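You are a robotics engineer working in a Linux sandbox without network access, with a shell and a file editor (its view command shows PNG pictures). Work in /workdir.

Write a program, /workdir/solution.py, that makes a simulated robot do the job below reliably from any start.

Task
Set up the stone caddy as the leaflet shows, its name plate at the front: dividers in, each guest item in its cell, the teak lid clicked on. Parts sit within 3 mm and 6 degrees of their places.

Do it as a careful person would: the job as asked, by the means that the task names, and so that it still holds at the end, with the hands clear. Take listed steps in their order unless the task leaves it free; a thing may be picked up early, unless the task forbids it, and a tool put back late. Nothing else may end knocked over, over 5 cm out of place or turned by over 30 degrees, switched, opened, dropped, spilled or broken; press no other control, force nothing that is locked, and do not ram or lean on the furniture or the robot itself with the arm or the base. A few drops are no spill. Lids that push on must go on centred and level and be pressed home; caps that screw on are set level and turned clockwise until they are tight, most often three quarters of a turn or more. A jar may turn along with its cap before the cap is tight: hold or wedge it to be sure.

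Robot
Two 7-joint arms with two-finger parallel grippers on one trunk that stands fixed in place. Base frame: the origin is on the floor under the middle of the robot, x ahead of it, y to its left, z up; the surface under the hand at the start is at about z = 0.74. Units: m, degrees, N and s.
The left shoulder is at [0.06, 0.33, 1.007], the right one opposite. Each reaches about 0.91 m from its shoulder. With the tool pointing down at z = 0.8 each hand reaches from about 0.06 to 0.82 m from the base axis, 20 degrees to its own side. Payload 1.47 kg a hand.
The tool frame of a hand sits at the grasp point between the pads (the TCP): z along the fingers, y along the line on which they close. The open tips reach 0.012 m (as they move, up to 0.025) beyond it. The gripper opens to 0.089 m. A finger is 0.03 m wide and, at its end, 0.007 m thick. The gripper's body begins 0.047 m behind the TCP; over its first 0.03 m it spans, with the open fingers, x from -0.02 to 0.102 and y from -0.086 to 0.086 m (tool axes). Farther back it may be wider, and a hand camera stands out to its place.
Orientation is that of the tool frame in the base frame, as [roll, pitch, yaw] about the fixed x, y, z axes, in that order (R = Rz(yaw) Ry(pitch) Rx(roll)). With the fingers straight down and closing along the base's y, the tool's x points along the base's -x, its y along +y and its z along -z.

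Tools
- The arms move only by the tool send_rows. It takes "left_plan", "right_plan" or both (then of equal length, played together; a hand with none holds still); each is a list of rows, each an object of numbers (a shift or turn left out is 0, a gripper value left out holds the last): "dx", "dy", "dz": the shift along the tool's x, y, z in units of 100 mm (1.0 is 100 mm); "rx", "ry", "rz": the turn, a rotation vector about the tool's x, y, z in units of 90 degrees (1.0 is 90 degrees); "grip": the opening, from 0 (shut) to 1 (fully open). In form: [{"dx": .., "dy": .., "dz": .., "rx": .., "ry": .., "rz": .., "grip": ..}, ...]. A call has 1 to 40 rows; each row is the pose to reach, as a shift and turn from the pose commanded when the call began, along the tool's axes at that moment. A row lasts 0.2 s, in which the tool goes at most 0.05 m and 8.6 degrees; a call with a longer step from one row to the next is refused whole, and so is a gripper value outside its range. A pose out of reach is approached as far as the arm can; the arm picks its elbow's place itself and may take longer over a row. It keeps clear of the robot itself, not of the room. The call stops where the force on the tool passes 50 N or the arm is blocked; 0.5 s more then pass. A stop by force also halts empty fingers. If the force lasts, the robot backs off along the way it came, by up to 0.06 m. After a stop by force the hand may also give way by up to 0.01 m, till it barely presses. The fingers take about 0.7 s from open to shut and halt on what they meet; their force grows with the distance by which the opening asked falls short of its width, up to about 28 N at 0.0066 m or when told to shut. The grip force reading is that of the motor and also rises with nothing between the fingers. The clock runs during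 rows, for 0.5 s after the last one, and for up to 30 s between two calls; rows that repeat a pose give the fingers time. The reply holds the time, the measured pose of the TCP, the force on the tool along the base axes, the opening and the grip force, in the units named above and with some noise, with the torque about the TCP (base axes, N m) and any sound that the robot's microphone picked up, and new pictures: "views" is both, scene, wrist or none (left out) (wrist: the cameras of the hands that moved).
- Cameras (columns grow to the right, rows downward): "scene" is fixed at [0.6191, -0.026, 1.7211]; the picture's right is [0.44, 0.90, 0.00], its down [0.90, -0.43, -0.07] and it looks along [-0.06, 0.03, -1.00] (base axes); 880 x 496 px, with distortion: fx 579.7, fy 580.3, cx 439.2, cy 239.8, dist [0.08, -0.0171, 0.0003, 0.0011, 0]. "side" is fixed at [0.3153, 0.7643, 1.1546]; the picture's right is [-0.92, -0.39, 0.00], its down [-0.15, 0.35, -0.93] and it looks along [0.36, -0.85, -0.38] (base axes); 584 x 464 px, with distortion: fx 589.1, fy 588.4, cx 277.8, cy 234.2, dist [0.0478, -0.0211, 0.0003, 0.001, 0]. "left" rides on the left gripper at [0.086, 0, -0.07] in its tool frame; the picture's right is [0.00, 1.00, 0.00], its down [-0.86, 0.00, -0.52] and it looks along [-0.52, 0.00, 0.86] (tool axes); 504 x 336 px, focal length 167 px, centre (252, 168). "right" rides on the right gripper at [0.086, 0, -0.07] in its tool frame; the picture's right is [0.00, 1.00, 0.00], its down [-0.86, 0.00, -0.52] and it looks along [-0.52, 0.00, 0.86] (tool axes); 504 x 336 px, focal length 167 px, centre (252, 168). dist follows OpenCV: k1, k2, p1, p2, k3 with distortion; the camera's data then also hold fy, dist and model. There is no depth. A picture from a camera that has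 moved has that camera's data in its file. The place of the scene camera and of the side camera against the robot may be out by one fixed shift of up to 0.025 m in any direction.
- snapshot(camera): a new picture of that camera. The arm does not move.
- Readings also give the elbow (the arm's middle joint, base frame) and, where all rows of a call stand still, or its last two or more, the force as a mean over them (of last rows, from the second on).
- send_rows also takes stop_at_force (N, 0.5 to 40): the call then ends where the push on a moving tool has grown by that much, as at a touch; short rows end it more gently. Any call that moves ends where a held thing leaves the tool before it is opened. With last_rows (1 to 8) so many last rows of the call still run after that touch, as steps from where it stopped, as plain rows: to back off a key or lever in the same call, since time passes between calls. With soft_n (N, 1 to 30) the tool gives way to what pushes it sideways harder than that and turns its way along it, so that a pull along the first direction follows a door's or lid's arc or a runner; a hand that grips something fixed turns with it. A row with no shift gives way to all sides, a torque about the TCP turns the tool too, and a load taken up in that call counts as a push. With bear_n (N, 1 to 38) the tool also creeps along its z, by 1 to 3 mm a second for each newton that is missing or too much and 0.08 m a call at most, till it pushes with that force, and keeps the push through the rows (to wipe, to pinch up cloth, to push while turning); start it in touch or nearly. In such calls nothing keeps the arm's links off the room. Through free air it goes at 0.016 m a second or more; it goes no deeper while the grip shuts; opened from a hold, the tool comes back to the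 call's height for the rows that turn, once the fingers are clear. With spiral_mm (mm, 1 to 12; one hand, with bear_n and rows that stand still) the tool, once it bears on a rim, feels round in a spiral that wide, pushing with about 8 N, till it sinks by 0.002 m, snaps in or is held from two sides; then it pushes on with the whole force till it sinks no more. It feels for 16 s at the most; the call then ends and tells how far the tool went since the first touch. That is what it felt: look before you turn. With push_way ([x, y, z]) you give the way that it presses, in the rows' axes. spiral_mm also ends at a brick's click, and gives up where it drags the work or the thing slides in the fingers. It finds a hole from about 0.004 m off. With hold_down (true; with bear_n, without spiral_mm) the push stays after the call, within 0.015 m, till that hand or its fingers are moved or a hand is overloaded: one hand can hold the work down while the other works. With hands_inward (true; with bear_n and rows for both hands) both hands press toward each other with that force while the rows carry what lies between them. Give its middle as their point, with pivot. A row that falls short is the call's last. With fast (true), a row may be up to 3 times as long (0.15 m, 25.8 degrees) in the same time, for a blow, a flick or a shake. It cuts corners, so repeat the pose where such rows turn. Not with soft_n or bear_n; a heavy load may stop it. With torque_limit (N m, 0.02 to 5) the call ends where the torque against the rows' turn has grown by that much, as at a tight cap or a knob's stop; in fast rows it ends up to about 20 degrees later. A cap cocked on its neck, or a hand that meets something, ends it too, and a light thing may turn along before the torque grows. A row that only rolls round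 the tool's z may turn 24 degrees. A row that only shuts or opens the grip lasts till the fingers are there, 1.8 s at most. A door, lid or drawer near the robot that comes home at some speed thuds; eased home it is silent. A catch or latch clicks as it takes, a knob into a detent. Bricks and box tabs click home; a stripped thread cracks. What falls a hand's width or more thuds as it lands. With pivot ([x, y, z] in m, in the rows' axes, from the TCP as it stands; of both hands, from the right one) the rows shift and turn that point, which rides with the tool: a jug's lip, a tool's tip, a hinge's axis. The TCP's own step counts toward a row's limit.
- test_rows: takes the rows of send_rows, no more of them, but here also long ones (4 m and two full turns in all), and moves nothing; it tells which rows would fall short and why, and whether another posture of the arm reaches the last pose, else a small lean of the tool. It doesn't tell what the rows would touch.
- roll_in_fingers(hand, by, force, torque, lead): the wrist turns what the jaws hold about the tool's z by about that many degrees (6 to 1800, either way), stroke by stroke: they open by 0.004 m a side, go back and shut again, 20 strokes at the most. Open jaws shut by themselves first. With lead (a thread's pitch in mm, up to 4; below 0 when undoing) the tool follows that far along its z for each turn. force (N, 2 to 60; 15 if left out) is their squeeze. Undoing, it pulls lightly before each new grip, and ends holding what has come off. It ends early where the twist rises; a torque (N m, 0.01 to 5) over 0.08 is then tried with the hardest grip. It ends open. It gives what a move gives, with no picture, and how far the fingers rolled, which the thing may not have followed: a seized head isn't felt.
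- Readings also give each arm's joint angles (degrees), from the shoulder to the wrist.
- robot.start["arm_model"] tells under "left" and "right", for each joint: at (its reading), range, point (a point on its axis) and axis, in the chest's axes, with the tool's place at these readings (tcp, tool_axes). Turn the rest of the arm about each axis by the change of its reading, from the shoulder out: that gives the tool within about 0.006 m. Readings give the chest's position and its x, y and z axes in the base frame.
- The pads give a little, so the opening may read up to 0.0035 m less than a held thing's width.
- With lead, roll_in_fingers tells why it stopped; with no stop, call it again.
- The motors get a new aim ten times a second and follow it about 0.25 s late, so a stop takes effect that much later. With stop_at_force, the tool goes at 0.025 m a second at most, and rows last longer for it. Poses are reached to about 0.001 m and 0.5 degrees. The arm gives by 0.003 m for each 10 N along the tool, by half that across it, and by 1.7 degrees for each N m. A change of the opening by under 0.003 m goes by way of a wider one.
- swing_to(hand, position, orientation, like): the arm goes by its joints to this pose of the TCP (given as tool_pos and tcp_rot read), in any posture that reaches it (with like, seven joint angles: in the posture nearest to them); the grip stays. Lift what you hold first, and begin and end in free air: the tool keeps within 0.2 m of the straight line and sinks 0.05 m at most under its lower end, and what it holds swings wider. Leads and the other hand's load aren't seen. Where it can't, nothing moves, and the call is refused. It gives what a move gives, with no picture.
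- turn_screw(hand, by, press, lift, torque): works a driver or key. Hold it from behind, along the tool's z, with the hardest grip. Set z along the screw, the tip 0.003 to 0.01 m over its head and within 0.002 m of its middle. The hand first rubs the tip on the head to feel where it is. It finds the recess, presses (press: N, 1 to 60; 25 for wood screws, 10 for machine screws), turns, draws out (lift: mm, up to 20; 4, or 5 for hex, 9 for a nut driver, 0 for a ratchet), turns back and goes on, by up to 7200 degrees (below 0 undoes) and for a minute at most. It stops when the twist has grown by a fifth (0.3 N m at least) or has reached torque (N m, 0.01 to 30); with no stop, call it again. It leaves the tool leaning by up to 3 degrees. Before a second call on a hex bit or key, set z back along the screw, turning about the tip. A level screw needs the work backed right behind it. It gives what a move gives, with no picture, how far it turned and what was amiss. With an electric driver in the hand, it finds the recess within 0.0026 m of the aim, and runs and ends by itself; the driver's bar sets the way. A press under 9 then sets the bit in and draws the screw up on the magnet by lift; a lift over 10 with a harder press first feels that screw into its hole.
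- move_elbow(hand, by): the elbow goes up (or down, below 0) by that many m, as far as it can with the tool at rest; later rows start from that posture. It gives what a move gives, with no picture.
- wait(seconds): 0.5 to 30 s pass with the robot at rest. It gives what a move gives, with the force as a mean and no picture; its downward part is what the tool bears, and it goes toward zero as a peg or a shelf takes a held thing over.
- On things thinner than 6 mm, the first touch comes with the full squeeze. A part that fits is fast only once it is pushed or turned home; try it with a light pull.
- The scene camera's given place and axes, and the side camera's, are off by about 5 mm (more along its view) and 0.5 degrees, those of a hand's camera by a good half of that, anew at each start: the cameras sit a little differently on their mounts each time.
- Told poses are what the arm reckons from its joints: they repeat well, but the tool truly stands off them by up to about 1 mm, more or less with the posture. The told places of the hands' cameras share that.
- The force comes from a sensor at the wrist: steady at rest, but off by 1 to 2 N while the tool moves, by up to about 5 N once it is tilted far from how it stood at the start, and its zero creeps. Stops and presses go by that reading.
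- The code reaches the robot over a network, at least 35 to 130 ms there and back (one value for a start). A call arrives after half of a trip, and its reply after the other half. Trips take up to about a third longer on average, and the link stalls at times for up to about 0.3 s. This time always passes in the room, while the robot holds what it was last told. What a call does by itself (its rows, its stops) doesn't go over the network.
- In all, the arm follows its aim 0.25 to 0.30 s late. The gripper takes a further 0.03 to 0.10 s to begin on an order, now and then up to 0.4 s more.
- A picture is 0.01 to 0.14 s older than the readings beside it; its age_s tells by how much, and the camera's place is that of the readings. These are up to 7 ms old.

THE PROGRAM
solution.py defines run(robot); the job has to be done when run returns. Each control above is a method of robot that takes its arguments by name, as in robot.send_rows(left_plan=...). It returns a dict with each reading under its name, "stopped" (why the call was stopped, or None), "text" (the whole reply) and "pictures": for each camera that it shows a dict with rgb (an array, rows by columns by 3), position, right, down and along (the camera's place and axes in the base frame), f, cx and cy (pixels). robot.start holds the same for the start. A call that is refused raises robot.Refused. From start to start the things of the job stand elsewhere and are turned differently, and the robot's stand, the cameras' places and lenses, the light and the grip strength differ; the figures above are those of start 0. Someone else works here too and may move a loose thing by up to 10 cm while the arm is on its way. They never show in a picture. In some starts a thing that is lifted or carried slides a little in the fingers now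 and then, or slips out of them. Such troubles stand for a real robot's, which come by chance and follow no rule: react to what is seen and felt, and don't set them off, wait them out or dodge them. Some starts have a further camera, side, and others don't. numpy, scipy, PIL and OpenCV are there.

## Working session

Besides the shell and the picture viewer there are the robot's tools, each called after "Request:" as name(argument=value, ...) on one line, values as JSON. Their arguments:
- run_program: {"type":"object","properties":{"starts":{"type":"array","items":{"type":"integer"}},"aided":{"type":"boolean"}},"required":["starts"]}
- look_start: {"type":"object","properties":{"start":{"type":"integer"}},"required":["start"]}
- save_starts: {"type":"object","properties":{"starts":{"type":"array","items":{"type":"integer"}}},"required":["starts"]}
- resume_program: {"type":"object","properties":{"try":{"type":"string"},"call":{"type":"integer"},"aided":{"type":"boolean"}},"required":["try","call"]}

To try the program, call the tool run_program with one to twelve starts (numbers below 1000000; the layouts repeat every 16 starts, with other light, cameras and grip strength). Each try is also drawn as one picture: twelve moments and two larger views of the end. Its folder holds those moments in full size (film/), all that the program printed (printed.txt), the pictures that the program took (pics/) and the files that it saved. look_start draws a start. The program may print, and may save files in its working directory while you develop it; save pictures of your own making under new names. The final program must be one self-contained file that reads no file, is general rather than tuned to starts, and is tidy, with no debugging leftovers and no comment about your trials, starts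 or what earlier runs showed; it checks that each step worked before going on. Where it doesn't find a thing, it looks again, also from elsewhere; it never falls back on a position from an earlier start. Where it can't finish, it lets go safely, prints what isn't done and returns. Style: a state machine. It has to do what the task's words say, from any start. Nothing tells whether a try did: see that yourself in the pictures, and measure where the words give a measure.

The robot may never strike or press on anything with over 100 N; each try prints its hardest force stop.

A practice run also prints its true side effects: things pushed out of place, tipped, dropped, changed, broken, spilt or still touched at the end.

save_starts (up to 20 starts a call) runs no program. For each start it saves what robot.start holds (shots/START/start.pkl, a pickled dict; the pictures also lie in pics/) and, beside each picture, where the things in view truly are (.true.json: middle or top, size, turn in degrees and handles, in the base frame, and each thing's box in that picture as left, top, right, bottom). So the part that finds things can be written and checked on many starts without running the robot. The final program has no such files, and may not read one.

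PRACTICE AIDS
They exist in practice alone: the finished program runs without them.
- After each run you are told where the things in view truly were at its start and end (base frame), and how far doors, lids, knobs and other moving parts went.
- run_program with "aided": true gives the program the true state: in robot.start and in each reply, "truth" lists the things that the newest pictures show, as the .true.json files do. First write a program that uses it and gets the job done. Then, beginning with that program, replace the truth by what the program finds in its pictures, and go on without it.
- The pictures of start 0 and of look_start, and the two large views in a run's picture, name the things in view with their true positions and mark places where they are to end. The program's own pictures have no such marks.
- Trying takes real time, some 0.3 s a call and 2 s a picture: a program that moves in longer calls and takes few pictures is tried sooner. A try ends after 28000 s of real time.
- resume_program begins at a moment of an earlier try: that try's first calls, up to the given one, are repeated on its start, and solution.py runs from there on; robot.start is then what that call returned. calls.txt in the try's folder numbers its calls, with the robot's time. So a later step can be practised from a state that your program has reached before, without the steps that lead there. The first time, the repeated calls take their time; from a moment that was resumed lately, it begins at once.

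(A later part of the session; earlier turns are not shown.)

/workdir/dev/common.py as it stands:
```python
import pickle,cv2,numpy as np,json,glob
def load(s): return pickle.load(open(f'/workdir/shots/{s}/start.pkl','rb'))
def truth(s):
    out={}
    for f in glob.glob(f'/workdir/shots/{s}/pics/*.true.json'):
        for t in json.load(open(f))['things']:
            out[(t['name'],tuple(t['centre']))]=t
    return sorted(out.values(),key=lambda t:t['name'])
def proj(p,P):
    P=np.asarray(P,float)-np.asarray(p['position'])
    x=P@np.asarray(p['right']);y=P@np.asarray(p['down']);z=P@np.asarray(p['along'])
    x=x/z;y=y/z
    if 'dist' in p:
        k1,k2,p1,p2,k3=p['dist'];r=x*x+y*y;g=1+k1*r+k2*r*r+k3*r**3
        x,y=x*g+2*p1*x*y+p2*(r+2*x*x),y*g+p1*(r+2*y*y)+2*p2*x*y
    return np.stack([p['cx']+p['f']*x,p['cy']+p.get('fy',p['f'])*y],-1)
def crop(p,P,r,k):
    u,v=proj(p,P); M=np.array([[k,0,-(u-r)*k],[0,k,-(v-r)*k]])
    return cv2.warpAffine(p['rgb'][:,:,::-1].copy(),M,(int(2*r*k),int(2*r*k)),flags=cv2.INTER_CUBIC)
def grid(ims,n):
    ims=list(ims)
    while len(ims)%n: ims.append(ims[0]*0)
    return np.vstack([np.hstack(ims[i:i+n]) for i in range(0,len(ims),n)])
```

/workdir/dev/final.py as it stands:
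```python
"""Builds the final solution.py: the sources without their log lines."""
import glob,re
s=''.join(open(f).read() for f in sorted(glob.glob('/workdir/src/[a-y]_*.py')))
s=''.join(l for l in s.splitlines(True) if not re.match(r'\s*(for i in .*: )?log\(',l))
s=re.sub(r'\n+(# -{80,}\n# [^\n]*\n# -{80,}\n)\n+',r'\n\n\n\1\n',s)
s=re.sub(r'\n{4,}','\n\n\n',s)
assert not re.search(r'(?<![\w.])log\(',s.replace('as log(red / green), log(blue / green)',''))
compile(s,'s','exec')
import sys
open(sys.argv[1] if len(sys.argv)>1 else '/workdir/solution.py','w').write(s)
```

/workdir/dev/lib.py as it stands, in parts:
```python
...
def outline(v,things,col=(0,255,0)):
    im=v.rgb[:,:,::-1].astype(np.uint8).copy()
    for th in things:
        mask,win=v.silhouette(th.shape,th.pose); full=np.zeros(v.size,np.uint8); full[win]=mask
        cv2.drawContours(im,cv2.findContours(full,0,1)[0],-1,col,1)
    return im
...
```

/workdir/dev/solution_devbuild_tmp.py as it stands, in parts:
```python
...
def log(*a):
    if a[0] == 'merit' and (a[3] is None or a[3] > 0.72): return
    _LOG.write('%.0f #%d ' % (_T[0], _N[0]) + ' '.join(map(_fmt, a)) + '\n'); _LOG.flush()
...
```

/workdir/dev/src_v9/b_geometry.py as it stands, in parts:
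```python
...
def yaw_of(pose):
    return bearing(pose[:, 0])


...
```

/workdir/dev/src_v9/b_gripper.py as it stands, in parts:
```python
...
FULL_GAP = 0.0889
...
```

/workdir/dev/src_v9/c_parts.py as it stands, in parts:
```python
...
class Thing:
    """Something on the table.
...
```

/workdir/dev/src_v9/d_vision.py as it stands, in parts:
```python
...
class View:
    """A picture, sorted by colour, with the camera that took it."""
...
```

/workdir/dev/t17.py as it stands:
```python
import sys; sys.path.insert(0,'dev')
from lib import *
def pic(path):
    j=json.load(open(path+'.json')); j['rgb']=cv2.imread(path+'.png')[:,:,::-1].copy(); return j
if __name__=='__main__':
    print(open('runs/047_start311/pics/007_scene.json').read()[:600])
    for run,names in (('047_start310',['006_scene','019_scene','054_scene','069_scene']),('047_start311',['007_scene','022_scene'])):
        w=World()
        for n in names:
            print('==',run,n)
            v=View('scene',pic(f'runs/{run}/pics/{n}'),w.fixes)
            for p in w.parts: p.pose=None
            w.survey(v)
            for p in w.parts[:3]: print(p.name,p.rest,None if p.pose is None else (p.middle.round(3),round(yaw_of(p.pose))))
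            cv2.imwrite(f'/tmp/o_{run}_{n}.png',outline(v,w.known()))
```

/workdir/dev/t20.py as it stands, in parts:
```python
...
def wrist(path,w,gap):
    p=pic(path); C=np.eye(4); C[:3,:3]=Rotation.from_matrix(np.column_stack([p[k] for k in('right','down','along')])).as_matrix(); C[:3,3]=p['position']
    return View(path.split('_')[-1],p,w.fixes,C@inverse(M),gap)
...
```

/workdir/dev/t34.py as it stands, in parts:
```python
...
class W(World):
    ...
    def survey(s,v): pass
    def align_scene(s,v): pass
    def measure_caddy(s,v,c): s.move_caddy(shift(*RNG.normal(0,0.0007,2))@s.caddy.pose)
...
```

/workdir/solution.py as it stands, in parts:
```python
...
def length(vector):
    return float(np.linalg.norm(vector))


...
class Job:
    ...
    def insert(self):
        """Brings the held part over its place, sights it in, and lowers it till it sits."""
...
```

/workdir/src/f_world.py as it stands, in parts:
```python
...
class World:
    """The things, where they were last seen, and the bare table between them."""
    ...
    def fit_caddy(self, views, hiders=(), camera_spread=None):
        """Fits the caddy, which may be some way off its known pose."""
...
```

```bash
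cd /workdir && python - <<'EOF'
import sys; sys.path.insert(0,'dev')
from lib import *
m=load(0)['arm_model']['left']; print({k:(np.shape(v)) for k,v in m.items()})
P,A=np.array(m['point']),np.array(m['axis'])
def meet(a,b):
    s=np.linalg.lstsq(np.c_[A[a],-A[b]],P[b]-P[a],rcond=None)[0]; return P[a]+A[a]*s[0]
d=lambda x:length(np.cross(x-P[3],A[3])); print('full span',d(meet(0,1))+d(meet(4,5)),'elbow range',m['range'][3])
EOF
python dev/final.py && awk 'length>100' solution.py | wc -l && diff dev/final_v3.py solution.py; cp solution.py dev/final_v4.py; rm -rf dev/src_v10; cp -r src dev/src_v10; python -c "import solution"
```

```text
{'at': (7,), 'range': (7, 2), 'point': (7, 3), 'axis': (7, 3), 'slides': (7,), 'tcp': (3,), 'tool_axes': (3, 3)}
full span 0.6488244689451423 elbow range [-3.0, 181.0]
0
1394,1395c1394,1395
<     def reaches(self, pose):
<         return (self.stretch(pose) < MOST_STRETCH + 1e-4 and abs(self.roll(pose)) < MOST_ROLL
---
>     def reaches(self, pose, slack=1e-4):
>         return (self.stretch(pose) < MOST_STRETCH + slack and abs(self.roll(pose)) < MOST_ROLL
1528a1529
>     slack = 0.007 if part.rest == 'racked' else 1e-4    # the stand can't be brought nearer
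1532c1533,1534
<         if (abs(tool[2, 1]) > 0.72 or tool[2, 2] > -0.6 or not all(map(hand.reaches, way))
---
>         if (abs(tool[2, 1]) > 0.72 or tool[2, 2] > -0.6
>                 or not all(hand.reaches(stage, slack) for stage in way)
2143c2145,2150
<             hand.park()
---
>             try:
>                 hand.park()
>             except self.robot.Refused:      # the arm finds no way from here; try from nearer by
>                 goal = pointing_down(0.38, 0.38 * hand.side, 1.0, 70 * hand.side)
>                 hand.follow(plan_route(self.world, hand, goal, None))
>                 hand.park()
```

Request:
run_program(starts=[322,323,324,325,326,327,328,329,330,331,332,333])

```text
start 322: the program ran to its end; ended at 965 s after 414 calls; force stops 0; side effects: none; picture: runs/050_start322/film.png
truly, at the start (base frame, m): stone caddy middle [0.591, 0.058, 0.76], turned 11.0 degrees; long divider middle [0.577, 0.296, 0.766], turned -102.0 degrees; short divider middle [0.621, 0.286, 0.766], turned -102.0 degrees; short divider middle [0.665, 0.277, 0.766], turned -102.0 degrees; guest shampoo bottle middle [0.756, -0.182, 0.786], turned 65.0 degrees; guest body lotion bottle middle [0.513, -0.052, 0.786], turned -136.0 degrees; guest shower gel bottle middle [0.668, -0.375, 0.786], turned 51.0 degrees; bath salts box middle [0.748, 0.028, 0.769], turned 3.0 degrees; shower cap box middle [0.431, -0.033, 0.769], turned -87.0 degrees; cotton jar middle [0.563, 0.176, 0.766], turned -39.0 degrees; teak lid middle [0.615, -0.08, 0.747], turned -129.0 degrees; divider stand middle [0.621, 0.286, 0.748], turned -102.0 degrees
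truly, at the end (base frame, m): stone caddy middle [0.52, 0.08, 0.76], turned -89.0 degrees; long divider middle [0.52, 0.08, 0.774], turned 91.0 degrees; short divider middle [0.52, 0.057, 0.774], turned -179.0 degrees; short divider middle [0.519, 0.102, 0.774], turned -179.0 degrees; guest shampoo bottle middle [0.542, 0.125, 0.8], turned 111.0 degrees; guest body lotion bottle middle [0.542, 0.08, 0.8], turned -106.0 degrees; guest shower gel bottle middle [0.542, 0.036, 0.8], turned -8.0 degrees; bath salts box middle [0.496, 0.125, 0.783], turned -179.0 degrees; shower cap box middle [0.497, 0.034, 0.783], turned 91.0 degrees; cotton jar middle [0.498, 0.079, 0.78], turned 152.0 degrees; teak lid middle [0.498, 0.079, 0.807], turned 22.0 degrees
Setback: the cotton jar is not where it was
Setback: the cotton jar is not where it was
The caddy is set up.

start 323: the program ran to its end; ended at 777 s after 358 calls; force stops 0; side effects: none; picture: runs/050_start323/film.png
truly, at the start (base frame, m): stone caddy middle [0.596, -0.046, 0.76], turned -96.0 degrees; long divider middle [0.541, 0.12, 0.766], turned -74.0 degrees; short divider middle [0.585, 0.132, 0.766], turned -74.0 degrees; short divider middle [0.628, 0.144, 0.766], turned -74.0 degrees; guest shampoo bottle middle [0.679, -0.42, 0.786], turned 117.0 degrees; guest body lotion bottle middle [0.695, -0.211, 0.786], turned -108.0 degrees; guest shower gel bottle middle [0.74, -0.071, 0.786], turned 29.0 degrees; bath salts box middle [0.599, -0.251, 0.769], turned -102.0 degrees; shower cap box middle [0.671, -0.313, 0.769], turned -142.0 degrees; cotton jar middle [0.466, -0.173, 0.766], turned -20.0 degrees; teak lid middle [0.535, -0.186, 0.747], turned -176.0 degrees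; divider stand middle [0.585, 0.132, 0.748], turned -74.0 degrees
truly, at the end (base frame, m): stone caddy middle [0.542, -0.062, 0.76], turned -90.0 degrees; long divider middle [0.542, -0.061, 0.774], turned -90.0 degrees; short divider middle [0.541, -0.039, 0.774], turned 0.0 degrees; short divider middle [0.542, -0.084, 0.774], turned 0.0 degrees; guest shampoo bottle middle [0.565, -0.015, 0.8], turned -166.0 degrees; guest body lotion bottle middle [0.564, -0.062, 0.8], turned -123.0 degrees; guest shower gel bottle middle [0.564, -0.106, 0.8], turned -47.0 degrees; bath salts box middle [0.52, -0.016, 0.783], turned 90.0 degrees; shower cap box middle [0.52, -0.106, 0.783], turned 0.0 degrees; cotton jar middle [0.52, -0.061, 0.78], turned 145.0 degrees; teak lid middle [0.52, -0.061, 0.807], turned -103.0 degrees
Setback: the right hand was stopped: stopped in row 10 (right hand): the held thing left the tool; the commanded pose is now the measured one
The caddy is set up.

start 324: the program ran to its end; ended at 774 s after 329 calls; force stops 0; side effects: none; picture: runs/050_start324/film.png
truly, at the start (base frame, m): stone caddy middle [0.61, 0.078, 0.76], turned 105.0 degrees; long divider middle [0.632, 0.299, 0.766], turned -104.0 degrees; short divider middle [0.675, 0.288, 0.766], turned -104.0 degrees; short divider middle [0.719, 0.277, 0.766], turned -104.0 degrees; guest shampoo bottle middle [0.513, 0.271, 0.786], turned -5.0 degrees; guest body lotion bottle middle [0.676, -0.127, 0.786], turned 126.0 degrees; guest shower gel bottle middle [0.753, -0.212, 0.786], turned -16.0 degrees; bath salts box middle [0.403, 0.114, 0.769], turned -136.0 degrees; shower cap box middle [0.476, 0.045, 0.769], turned 77.0 degrees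; cotton jar middle [0.731, -0.003, 0.766], turned 157.0 degrees; teak lid middle [0.468, -0.079, 0.747], turned -111.0 degrees; divider stand middle [0.675, 0.288, 0.748], turned -104.0 degrees
truly, at the end (base frame, m): stone caddy middle [0.582, 0.002, 0.76], turned -89.0 degrees; long divider middle [0.582, 0.001, 0.774], turned 91.0 degrees; short divider middle [0.582, 0.024, 0.774], turned -179.0 degrees; short divider middle [0.582, -0.021, 0.774], turned -179.0 degrees; guest shampoo bottle middle [0.603, 0.047, 0.8], turned 41.0 degrees; guest body lotion bottle middle [0.604, 0.003, 0.8], turned 172.0 degrees; guest shower gel bottle middle [0.605, -0.043, 0.8], turned -90.0 degrees; bath salts box middle [0.559, 0.046, 0.783], turned 91.0 degrees; shower cap box middle [0.559, -0.043, 0.783], turned -89.0 degrees; cotton jar middle [0.56, 0.002, 0.78], turned -54.0 degrees; teak lid middle [0.56, 0.002, 0.807], turned 40.0 degrees
The caddy is set up.

start 325: the program ran to its end; ended at 1044 s after 495 calls; force stops 0; side effects: none; picture: runs/050_start325/film.png
truly, at the start (base frame, m): stone caddy middle [0.625, 0.068, 0.76], turned -121.0 degrees; long divider middle [0.503, 0.28, 0.766], turned -129.0 degrees; short divider middle [0.539, 0.252, 0.766], turned -129.0 degrees; short divider middle [0.574, 0.224, 0.766], turned -129.0 degrees; guest shampoo bottle middle [0.612, -0.066, 0.786], turned 160.0 degrees; guest body lotion bottle middle [0.782, -0.049, 0.786], turned -40.0 degrees; guest shower gel bottle middle [0.46, -0.166, 0.786], turned -34.0 degrees; bath salts box middle [0.594, -0.193, 0.769], turned 130.0 degrees; shower cap box middle [0.871, -0.237, 0.769], turned -69.0 degrees; cotton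 jar middle [0.485, 0.099, 0.766], turned 49.0 degrees; teak lid middle [0.699, -0.12, 0.747], turned -115.0 degrees; divider stand middle [0.539, 0.252, 0.748], turned -129.0 degrees
truly, at the end (base frame, m): stone caddy middle [0.582, 0.0, 0.76], turned -89.0 degrees; long divider middle [0.582, 0.0, 0.774], turned 91.0 degrees; short divider middle [0.582, -0.022, 0.774], turned -179.0 degrees; short divider middle [0.582, 0.023, 0.774], turned -180.0 degrees; guest shampoo bottle middle [0.604, 0.046, 0.8], turned -165.0 degrees; guest body lotion bottle middle [0.605, 0.001, 0.8], turned 1.0 degrees; guest shower gel bottle middle [0.606, -0.044, 0.8], turned -109.0 degrees; bath salts box middle [0.56, 0.045, 0.783], turned -89.0 degrees; shower cap box middle [0.561, -0.045, 0.783], turned 91.0 degrees; cotton jar middle [0.56, -0.001, 0.78], turned -100.0 degrees; teak lid middle [0.56, -0.001, 0.807], turned 49.0 degrees; divider stand middle [0.538, 0.252, 0.748], turned -128.0 degrees
Setback: the caddy has been moved
Setback: the first short divider does not go home
Setback: the first short divider does not go home
The caddy is set up.

start 326: the program ran to its end; ended at 810 s after 369 calls; force stops 0; side effects: none; picture: runs/050_start326/film.png
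truly, at the start (base frame, m): stone caddy middle [0.616, 0.014, 0.76], turned -91.0 degrees; long divider middle [0.611, 0.224, 0.766], turned -85.0 degrees; short divider middle [0.656, 0.228, 0.766], turned -85.0 degrees; short divider middle [0.701, 0.232, 0.766], turned -85.0 degrees; guest shampoo bottle middle [0.518, 0.202, 0.786], turned 144.0 degrees; guest body lotion bottle middle [0.561, -0.192, 0.786], turned 78.0 degrees; guest shower gel bottle middle [0.762, -0.015, 0.786], turned -137.0 degrees; bath salts box middle [0.443, 0.038, 0.769], turned 80.0 degrees; shower cap box middle [0.557, -0.118, 0.769], turned -167.0 degrees; cotton jar middle [0.698, -0.29, 0.766], turned 173.0 degrees; teak lid middle [0.5, -0.038, 0.747], turned 136.0 degrees; divider stand middle [0.656, 0.228, 0.748], turned -85.0 degrees
truly, at the end (base frame, m): stone caddy middle [0.561, 0.019, 0.76], turned -90.0 degrees; long divider middle [0.561, 0.018, 0.774], turned -90.0 degrees; short divider middle [0.561, 0.041, 0.774], turned 0.0 degrees; short divider middle [0.561, -0.004, 0.774], turned -1.0 degrees; guest shampoo bottle middle [0.584, 0.065, 0.8], turned -157.0 degrees; guest body lotion bottle middle [0.583, 0.018, 0.8], turned 123.0 degrees; guest shower gel bottle middle [0.584, -0.026, 0.8], turned 132.0 degrees; bath salts box middle [0.538, 0.063, 0.783], turned -90.0 degrees; shower cap box middle [0.539, -0.026, 0.783], turned -1.0 degrees; cotton jar middle [0.538, 0.019, 0.78], turned -9.0 degrees; teak lid middle [0.538, 0.019, 0.807], turned -37.0 degrees
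The caddy is set up.

start 327: the program ran to its end; ended at 773 s after 350 calls; force stops 0; side effects: none; picture: runs/050_start327/film.png
truly, at the start (base frame, m): stone caddy middle [0.586, 0.118, 0.76], turned 176.0 degrees; long divider middle [0.681, 0.294, 0.766], turned -100.0 degrees; short divider middle [0.725, 0.286, 0.766], turned -100.0 degrees; short divider middle [0.769, 0.278, 0.766], turned -100.0 degrees; guest shampoo bottle middle [0.721, 0.02, 0.786], turned -97.0 degrees; guest body lotion bottle middle [0.592, -0.175, 0.786], turned -20.0 degrees; guest shower gel bottle middle [0.614, -0.028, 0.786], turned 86.0 degrees; bath salts box middle [0.538, -0.049, 0.769], turned 4.0 degrees; shower cap box middle [0.556, -0.338, 0.769], turned 86.0 degrees; cotton jar middle [0.739, -0.141, 0.766], turned -68.0 degrees; teak lid middle [0.523, -0.183, 0.747], turned -91.0 degrees; divider stand middle [0.725, 0.286, 0.748], turned -100.0 degrees
truly, at the end (base frame, m): stone caddy middle [0.521, 0.082, 0.76], turned -90.0 degrees; long divider middle [0.521, 0.082, 0.774], turned 90.0 degrees; short divider middle [0.521, 0.104, 0.774], turned 180.0 degrees; short divider middle [0.521, 0.06, 0.774], turned 179.0 degrees; guest shampoo bottle middle [0.543, 0.128, 0.8], turned -22.0 degrees; guest body lotion bottle middle [0.543, 0.081, 0.8], turned 25.0 degrees; guest shower gel bottle middle [0.544, 0.037, 0.8], turned -5.0 degrees; bath salts box middle [0.499, 0.127, 0.783], turned 90.0 degrees; shower cap box middle [0.5, 0.037, 0.783], turned -90.0 degrees; cotton jar middle [0.498, 0.082, 0.78], turned 99.0 degrees; teak lid middle [0.498, 0.082, 0.807], turned 74.0 degrees
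Setback: the fingers met something beside the wall of the caddy
The caddy is set up.

start 328: the program ran to its end; ended at 344 s after 110 calls; force stops 0; side effects: none; picture: runs/050_start328/film.png
truly, at the start (base frame, m): stone caddy middle [0.623, -0.084, 0.76], turned -94.0 degrees; long divider middle [0.501, 0.059, 0.766], turned -79.0 degrees; short divider middle [0.545, 0.068, 0.766], turned -79.0 degrees; short divider middle [0.589, 0.077, 0.766], turned -79.0 degrees; guest shampoo bottle middle [0.438, -0.255, 0.786], turned -177.0 degrees; guest body lotion bottle middle [0.626, -0.431, 0.786], turned -113.0 degrees; guest shower gel bottle middle [0.435, -0.323, 0.786], turned 58.0 degrees; bath salts box middle [0.701, -0.206, 0.769], turned -17.0 degrees; shower cap box middle [0.485, -0.068, 0.769], turned -149.0 degrees; cotton jar middle [0.8, -0.297, 0.766], turned 87.0 degrees; teak lid middle [0.528, -0.268, 0.747], turned 64.0 degrees; divider stand middle [0.545, 0.068, 0.748], turned -79.0 degrees
truly, at the end (base frame, m): stone caddy middle [0.623, -0.084, 0.76], turned -94.0 degrees; long divider middle [0.501, 0.059, 0.766], turned -79.0 degrees; short divider middle [0.545, 0.068, 0.766], turned -79.0 degrees; short divider middle [0.589, 0.077, 0.766], turned -79.0 degrees; guest shampoo bottle middle [0.438, -0.255, 0.786], turned -177.0 degrees; guest body lotion bottle middle [0.626, -0.431, 0.786], turned -113.0 degrees; guest shower gel bottle middle [0.435, -0.323, 0.786], turned 58.0 degrees; bath salts box middle [0.701, -0.206, 0.769], turned -17.0 degrees; shower cap box middle [0.485, -0.068, 0.769], turned -149.0 degrees; cotton jar middle [0.8, -0.297, 0.766], turned 87.0 degrees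; teak lid middle [0.528, -0.268, 0.747], turned 64.0 degrees
Setback: the caddy is not where it was
Setback: the caddy is not where it was
Setback: the caddy is not where it was
Setback: the caddy is not where it was
Setback: the caddy is not where it was
Setback: the caddy is not where it was
Setback: the caddy is not where it was
Setback: the caddy is not where it was
Setback: the caddy is not where it was
Setback: the caddy is not where it was
Setback: the caddy is not where it was
Setback: the caddy is not where it was
Setback: the caddy is not where it was
Setback: the caddy is not where it was
Setback: the caddy is not where it was
Setback: the caddy is not where it was
Not done: long divider, first short divider, second short divider, shampoo, body lotion, shower gel, bath salts, shower cap, cotton jar, teak lid

start 329: the program ran to its end; ended at 836 s after 376 calls; force stops 0; side effects: none; picture: runs/050_start329/film.png
truly, at the start (base frame, m): stone caddy middle [0.766, 0.102, 0.76], turned -87.0 degrees; long divider middle [0.636, 0.308, 0.766], turned -59.0 degrees; short divider middle [0.675, 0.331, 0.766], turned -59.0 degrees; short divider middle [0.713, 0.354, 0.766], turned -59.0 degrees; guest shampoo bottle middle [0.63, -0.134, 0.786], turned 165.0 degrees; guest body lotion bottle middle [0.75, -0.172, 0.786], turned -58.0 degrees; guest shower gel bottle middle [0.493, -0.074, 0.786], turned 172.0 degrees; bath salts box middle [0.508, -0.185, 0.769], turned 57.0 degrees; shower cap box middle [0.622, 0.08, 0.769], turned 73.0 degrees; cotton jar middle [0.645, -0.306, 0.766], turned 17.0 degrees; teak lid middle [0.531, 0.069, 0.747], turned -177.0 degrees
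truly, at the end (base frame, m): stone caddy middle [0.544, 0.061, 0.76], turned -89.0 degrees; long divider middle [0.544, 0.06, 0.774], turned -89.0 degrees; short divider middle [0.544, 0.083, 0.774], turned 0.0 degrees; short divider middle [0.544, 0.038, 0.774], turned 0.0 degrees; guest shampoo bottle middle [0.567, 0.106, 0.8], turned -150.0 degrees; guest body lotion bottle middle [0.566, 0.061, 0.8], turned -13.0 degrees; guest shower gel bottle middle [0.567, 0.016, 0.8], turned 83.0 degrees; bath salts box middle [0.521, 0.105, 0.783], turned -180.0 degrees; shower cap box middle [0.522, 0.016, 0.783], turned -90.0 degrees; cotton jar middle [0.521, 0.061, 0.78], turned -165.0 degrees; teak lid middle [0.521, 0.061, 0.807], turned 28.0 degrees
The caddy is set up.

start 330: the program ran to its end; ended at 879 s after 386 calls; force stops 0; side effects: none; picture: runs/050_start330/film.png
truly, at the start (base frame, m): stone caddy middle [0.602, 0.014, 0.76], turned -75.0 degrees; long divider middle [0.572, 0.182, 0.766], turned -63.0 degrees; short divider middle [0.612, 0.203, 0.766], turned -63.0 degrees; short divider middle [0.652, 0.223, 0.766], turned -63.0 degrees; guest shampoo bottle middle [0.722, 0.015, 0.786], turned 179.0 degrees; guest body lotion bottle middle [0.778, -0.262, 0.786], turned 36.0 degrees; guest shower gel bottle middle [0.669, -0.317, 0.786], turned -153.0 degrees; bath salts box middle [0.758, -0.128, 0.769], turned 32.0 degrees; shower cap box middle [0.488, 0.007, 0.769], turned 72.0 degrees; cotton jar middle [0.635, -0.135, 0.766], turned 173.0 degrees; teak lid middle [0.507, -0.162, 0.747], turned -35.0 degrees; divider stand middle [0.612, 0.203, 0.748], turned -63.0 degrees
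truly, at the end (base frame, m): stone caddy middle [0.561, 0.02, 0.76], turned -90.0 degrees; long divider middle [0.561, 0.019, 0.774], turned -90.0 degrees; short divider middle [0.561, 0.042, 0.774], turned 0.0 degrees; short divider middle [0.561, -0.003, 0.774], turned 0.0 degrees; guest shampoo bottle middle [0.583, 0.065, 0.8], turned -105.0 degrees; guest body lotion bottle middle [0.584, 0.02, 0.8], turned 95.0 degrees; guest shower gel bottle middle [0.584, -0.025, 0.8], turned 147.0 degrees; bath salts box middle [0.538, 0.065, 0.783], turned 180.0 degrees; shower cap box middle [0.537, -0.025, 0.783], turned -90.0 degrees; cotton jar middle [0.538, 0.021, 0.78], turned -22.0 degrees; teak lid middle [0.538, 0.021, 0.807], turned 130.0 degrees
The caddy is set up.

start 331: the program ran to its end; ended at 1240 s after 544 calls; force stops 0; side effects: none; picture: runs/050_start331/film.png
truly, at the start (base frame, m): stone caddy middle [0.761, 0.189, 0.76], turned 99.0 degrees; long divider middle [0.593, 0.378, 0.766], turned -61.0 degrees; short divider middle [0.632, 0.4, 0.766], turned -61.0 degrees; short divider middle [0.671, 0.422, 0.766], turned -61.0 degrees; guest shampoo bottle middle [0.582, 0.124, 0.786], turned 174.0 degrees; guest body lotion bottle middle [0.725, 0.025, 0.786], turned -52.0 degrees; guest shower gel bottle middle [0.497, -0.178, 0.786], turned -95.0 degrees; bath salts box middle [0.597, 0.264, 0.769], turned -164.0 degrees; shower cap box middle [0.458, 0.088, 0.769], turned 39.0 degrees; cotton jar middle [0.796, 0.06, 0.766], turned -97.0 degrees; teak lid middle [0.534, -0.058, 0.747], turned -76.0 degrees; divider stand middle [0.632, 0.4, 0.748], turned -61.0 degrees
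truly, at the end (base frame, m): stone caddy middle [0.679, 0.198, 0.76], turned -91.0 degrees; long divider middle [0.679, 0.198, 0.774], turned -91.0 degrees; short divider middle [0.68, 0.22, 0.774], turned -1.0 degrees; short divider middle [0.679, 0.175, 0.774], turned -1.0 degrees; guest shampoo bottle middle [0.702, 0.243, 0.8], turned -128.0 degrees; guest body lotion bottle middle [0.703, 0.195, 0.8], turned -80.0 degrees; guest shower gel bottle middle [0.702, 0.151, 0.8], turned 72.0 degrees; bath salts box middle [0.658, 0.243, 0.783], turned 179.0 degrees; shower cap box middle [0.656, 0.154, 0.783], turned 89.0 degrees; cotton jar middle [0.658, 0.198, 0.78], turned -81.0 degrees; teak lid middle [0.658, 0.198, 0.807], turned -32.0 degrees; divider stand middle [0.632, 0.4, 0.748], turned -61.0 degrees
Setback: the left hand was stopped: stopped in row 16 (left hand): the held thing left the tool; the commanded pose is now the measured one
Setback: the left hand was stopped: stopped in row 1 (left hand): the held thing left the tool; the commanded pose is now the measured one
Setback: the left hand was stopped: stopped in row 20 (left hand): the held thing left the tool; the commanded pose is now the measured one
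Setback: the right hand was stopped: stopped in row 12 (right hand): the held thing left the tool; the commanded pose is now the measured one
Setback: the left hand was stopped: stopped in row 8 (left hand): the held thing left the tool; the commanded pose is now the measured one
The caddy is set up.

start 332: the program ran to its end; ended at 874 s after 387 calls; force stops 0; side effects: none; picture: runs/050_start332/film.png
truly, at the start (base frame, m): stone caddy middle [0.596, 0.085, 0.76], turned -179.0 degrees; long divider middle [0.505, 0.273, 0.766], turned -74.0 degrees; short divider middle [0.548, 0.286, 0.766], turned -74.0 degrees; short divider middle [0.591, 0.298, 0.766], turned -74.0 degrees; guest shampoo bottle middle [0.501, -0.023, 0.786], turned -33.0 degrees; guest body lotion bottle middle [0.732, 0.016, 0.786], turned 23.0 degrees; guest shower gel bottle middle [0.756, -0.337, 0.786], turned 64.0 degrees; bath salts box middle [0.727, -0.082, 0.769], turned 4.0 degrees; shower cap box middle [0.706, -0.179, 0.769], turned -162.0 degrees; cotton jar middle [0.6, -0.067, 0.766], turned 133.0 degrees; teak lid middle [0.424, 0.009, 0.747], turned 147.0 degrees; divider stand middle [0.548, 0.286, 0.748], turned -74.0 degrees
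truly, at the end (base frame, m): stone caddy middle [0.54, 0.061, 0.76], turned -91.0 degrees; long divider middle [0.54, 0.061, 0.774], turned -91.0 degrees; short divider middle [0.54, 0.083, 0.774], turned -1.0 degrees; short divider middle [0.54, 0.038, 0.774], turned -1.0 degrees; guest shampoo bottle middle [0.563, 0.105, 0.8], turned -4.0 degrees; guest body lotion bottle middle [0.563, 0.06, 0.8], turned -7.0 degrees; guest shower gel bottle middle [0.562, 0.016, 0.8], turned 3.0 degrees; bath salts box middle [0.519, 0.106, 0.783], turned 179.0 degrees; shower cap box middle [0.518, 0.016, 0.783], turned 0.0 degrees; cotton jar middle [0.518, 0.061, 0.78], turned -79.0 degrees; teak lid middle [0.518, 0.061, 0.807], turned 10.0 degrees; divider stand middle [0.548, 0.286, 0.748], turned -74.0 degrees
Setback: the right hand was stopped: stopped in row 9 (right hand): the held thing left the tool; the commanded pose is now the measured one
The caddy is set up.

start 333: the program ran to its end; ended at 806 s after 370 calls; force stops 0; side effects: none; picture: runs/050_start333/film.png
truly, at the start (base frame, m): stone caddy middle [0.682, 0.035, 0.76], turned 71.0 degrees; long divider middle [0.567, 0.262, 0.766], turned -68.0 degrees; short divider middle [0.609, 0.279, 0.766], turned -68.0 degrees; short divider middle [0.651, 0.296, 0.766], turned -68.0 degrees; guest shampoo bottle middle [0.496, 0.039, 0.786], turned 170.0 degrees; guest body lotion bottle middle [0.486, -0.152, 0.786], turned -101.0 degrees; guest shower gel bottle middle [0.717, -0.233, 0.786], turned -175.0 degrees; bath salts box middle [0.493, -0.059, 0.769], turned 66.0 degrees; shower cap box middle [0.605, -0.173, 0.769], turned -88.0 degrees; cotton jar middle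 [0.727, -0.309, 0.766], turned -105.0 degrees; teak lid middle [0.556, -0.116, 0.747], turned 5.0 degrees; divider stand middle [0.609, 0.279, 0.748], turned -68.0 degrees
truly, at the end (base frame, m): stone caddy middle [0.518, 0.072, 0.76], turned -90.0 degrees; long divider middle [0.518, 0.073, 0.774], turned -90.0 degrees; short divider middle [0.518, 0.095, 0.774], turned 0.0 degrees; short divider middle [0.518, 0.05, 0.774], turned 0.0 degrees; guest shampoo bottle middle [0.541, 0.117, 0.8], turned 169.0 degrees; guest body lotion bottle middle [0.539, 0.073, 0.8], turned -70.0 degrees; guest shower gel bottle middle [0.541, 0.028, 0.8], turned 110.0 degrees; bath salts box middle [0.495, 0.118, 0.783], turned -180.0 degrees; shower cap box middle [0.495, 0.028, 0.783], turned 90.0 degrees; cotton jar middle [0.495, 0.073, 0.78], turned 78.0 degrees; teak lid middle [0.495, 0.073, 0.807], turned 156.0 degrees; divider stand middle [0.604, 0.276, 0.748], turned -69.0 degrees
Setback: the caddy has been moved
The caddy is set up.
```

```bash
cd /workdir && head -45 runs/050_start328/calls.txt | tr '\n' ';'; ls runs/050_start328/pics | grep png | tr '\n' ' '; cat > /tmp/q.py <<'EOF'
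import sys,os; sys.path.insert(0,'dev')
from t20 import *
R='runs/050_start328/pics/'
L=sorted(f for f in os.listdir(R) if f.endswith('.png') and not f.startswith('000') and 'scene' not in f)[:9]
cv2.imwrite('/tmp/b.png',grid([cv2.imread(R+f) for f in L],3)); print(L)
EOF
python /tmp/q.py
```

```text
1 3.0 s send_rows;2 7.3 s swing_to;3 11.4 s send_rows;4 15.5 s swing_to;5 15.6 s snapshot;6 25.1 s send_rows;7 26.9 s send_rows;8 27.9 s send_rows;9 38.2 s send_rows;10 42.9 s send_rows;11 45.1 s send_rows;12 46.1 s send_rows;13 50.0 s send_rows;14 53.9 s swing_to;15 54.0 s snapshot;16 59.8 s send_rows;17 63.6 s send_rows;18 64.7 s send_rows;19 68.8 s send_rows;20 72.2 s swing_to;21 72.3 s snapshot;22 78.2 s send_rows;23 82.0 s send_rows;24 83.0 s send_rows;25 87.2 s send_rows;26 90.6 s swing_to;27 90.7 s snapshot;28 96.8 s send_rows;29 100.6 s send_rows;30 101.7 s send_rows;31 105.8 s send_rows;32 109.2 s swing_to;33 109.3 s snapshot;34 115.5 s send_rows;35 119.3 s send_rows;36 120.4 s send_rows;37 124.5 s send_rows;38 127.9 s swing_to;39 128.0 s snapshot;40 133.9 s send_rows;41 137.8 s send_rows;42 138.8 s send_rows;43 143.0 s send_rows;44 146.3 s swing_to;45 146.4 s snapshot;000_left.png 000_right.png 000_scene.png 000_side.png 007_scene.png 011_right.png 017_right.png 021_scene.png 025_right.png 029_scene.png 033_right.png 037_scene.png 041_right.png 045_scene.png 049_right.png 053_scene.png 057_right.png 061_scene.png 065_right.png 069_scene.png 073_right.png 076_scene.png 079_right.png 083_scene.png 086_right.png 090_scene.png 093_right.png 097_scene.png 100_right.png 104_scene.png 107_right.png 111_scene.png 114_right.png 118_scene.png 121_right.png 125_scene.png 128_right.png 132_scene.png 135_right.png ['011_right.png', '017_right.png', '025_right.png', '033_right.png',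 '041_right.png', '049_right.png', '057_right.png', '065_right.png', '073_right.png']
```

View /tmp/b.png

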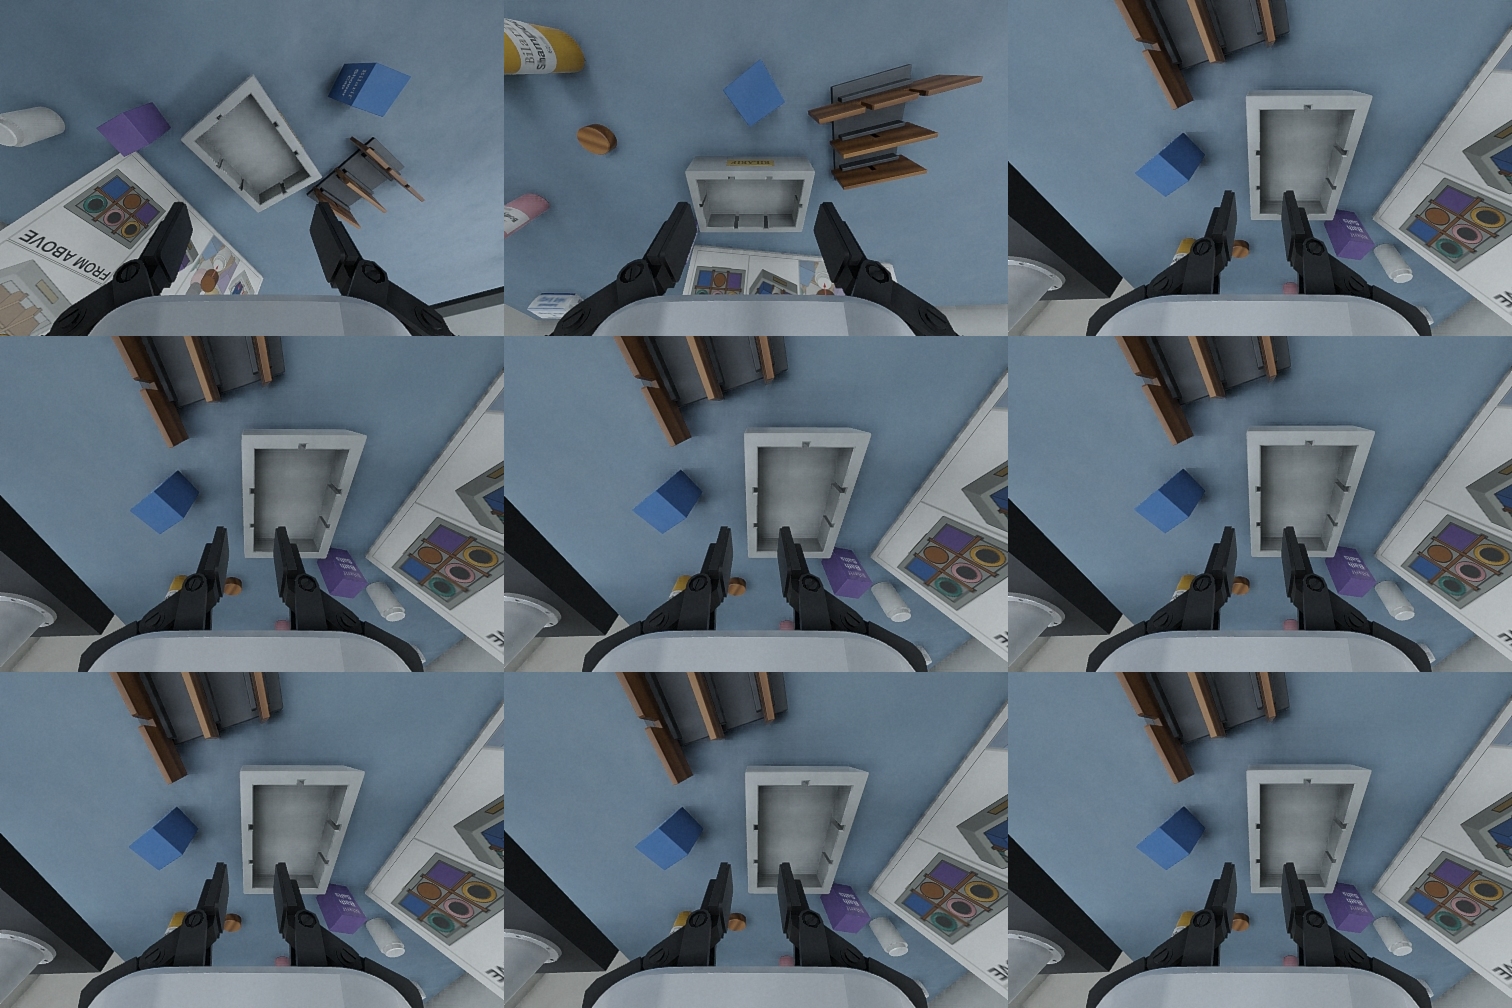

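```bash
cd /workdir && cat > /tmp/q.py <<'EOF'
import sys,os; sys.path.insert(0,'dev')
from t20 import *
def lg(*a):
    if a[0] in('caddy','aligned'): print(*[np.round(x,2) if isinstance(x,(float,np.ndarray)) else x for x in a])
lib.log=lg
R='runs/050_start328/pics/'
w=World(); sc=View('scene',pic(R+'007_scene'),w.fixes); w.survey(sc)
v1=wrist(R+'011_right',w,FULL_GAP); w.measure_caddy([v1],True); w.align_scene(sc)
print(w.caddy.middle,yaw_of(w.caddy.pose))
ims=[]
for n in('025','033'):
    v=wrist(R+n+'_right',w,0.036)
    try: w.measure_caddy([v],False)
    except Setback as e: print(e)
    print(w.caddy.middle,yaw_of(w.caddy.pose))
for x in (v1,v):
    e=w.fit_caddy([x])
    ims+=[outline(x,[Thing('c',w.caddy.shape,('grey',),w.caddy.rests).__class__ and type('T',(),dict(shape=e.shape,pose=e.pose))]),np.dstack([x.masks['table']*255,x.masks['grey']*255,(x.masks['wood']|x.masks['blue'])*255]).astype(np.uint8)]
cv2.imwrite('/tmp/a.png',grid(ims,2))
for x in (v1,v):
    logs=np.log(cv2.GaussianBlur(x.rgb,(0,0),0.8)+4); s=logs[::3,::3].reshape(-1,3); s=s[s[:,1]>np.log(60)]
    c,st=np.histogram(s[:,2]-s[:,0],90,(-0.3,0.6)); c=np.convolve(c,np.hanning(9),'same'); print((c/c.max()*99).astype(int))
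    print('caddy tint',x.tint[160,290] if x is v else x.tint[140,250],'light',x.light[160,290])
EOF
python /tmp/q.py
```

```text
caddy True [ 6.71 16.24] 316 317 -0.09 [ 0.08  1.73 -2.89] [-0.09 -0.09 -0.07]
aligned [-15.58  -8.41   0.03] 1.0
[ 0.62962009 -0.07708955  0.75999785] 85.84953691590228
caddy False [ -7.35 -13.22] 304 328 -0.27 [ 0.08  1.73 -2.89] [-0.09 -0.09 -0.07]
[ 0.6222736  -0.09030755  0.75999785] 85.91229274972616
caddy False [-0.04  0.15] 375 379 -0.15 [ 0.08  1.73 -2.89] [-0.09 -0.09 -0.07]
[ 0.62223548 -0.0901557   0.75999785] 86.00635548175782
[ 0  0  0  0  0  0  0  0  0  1  1  2  3  3  3  3  2  1  1  1  1  1  1  1
  1  1  1  1  1  1  3 12 28 44 53 53 47 41 38 35 32 32 34 35 32 25 18 12
  8  6 10 19 30 43 55 66 79 91 99 97 89 77 70 72 81 89 86 71 48 27 14  6
  3  1  0  0  0  0  0  0  0  0  0  0  0  0  0  0  0  0]
caddy tint [ 0.0303129  -0.02067354] light -0.056215286
[ 0  0  0  0  0  0  0  0  0  0  0  0  0  0  0  0  0  0  0  0  0  0  0  0
  0  0  0  0  1  3  5  9 17 25 31 33 34 36 39 40 35 26 17 12 10  9  8  6
  4  3  2  2  2  2  2  3  7 20 42 69 91 99 91 74 56 41 29 20 13  7  4  2
  1  0  0  0  0  0  0  0  0  0  0  0  0  0  0  0  0  0]
caddy tint [ 0.00918091 -0.00669697] light 0.032571793
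```

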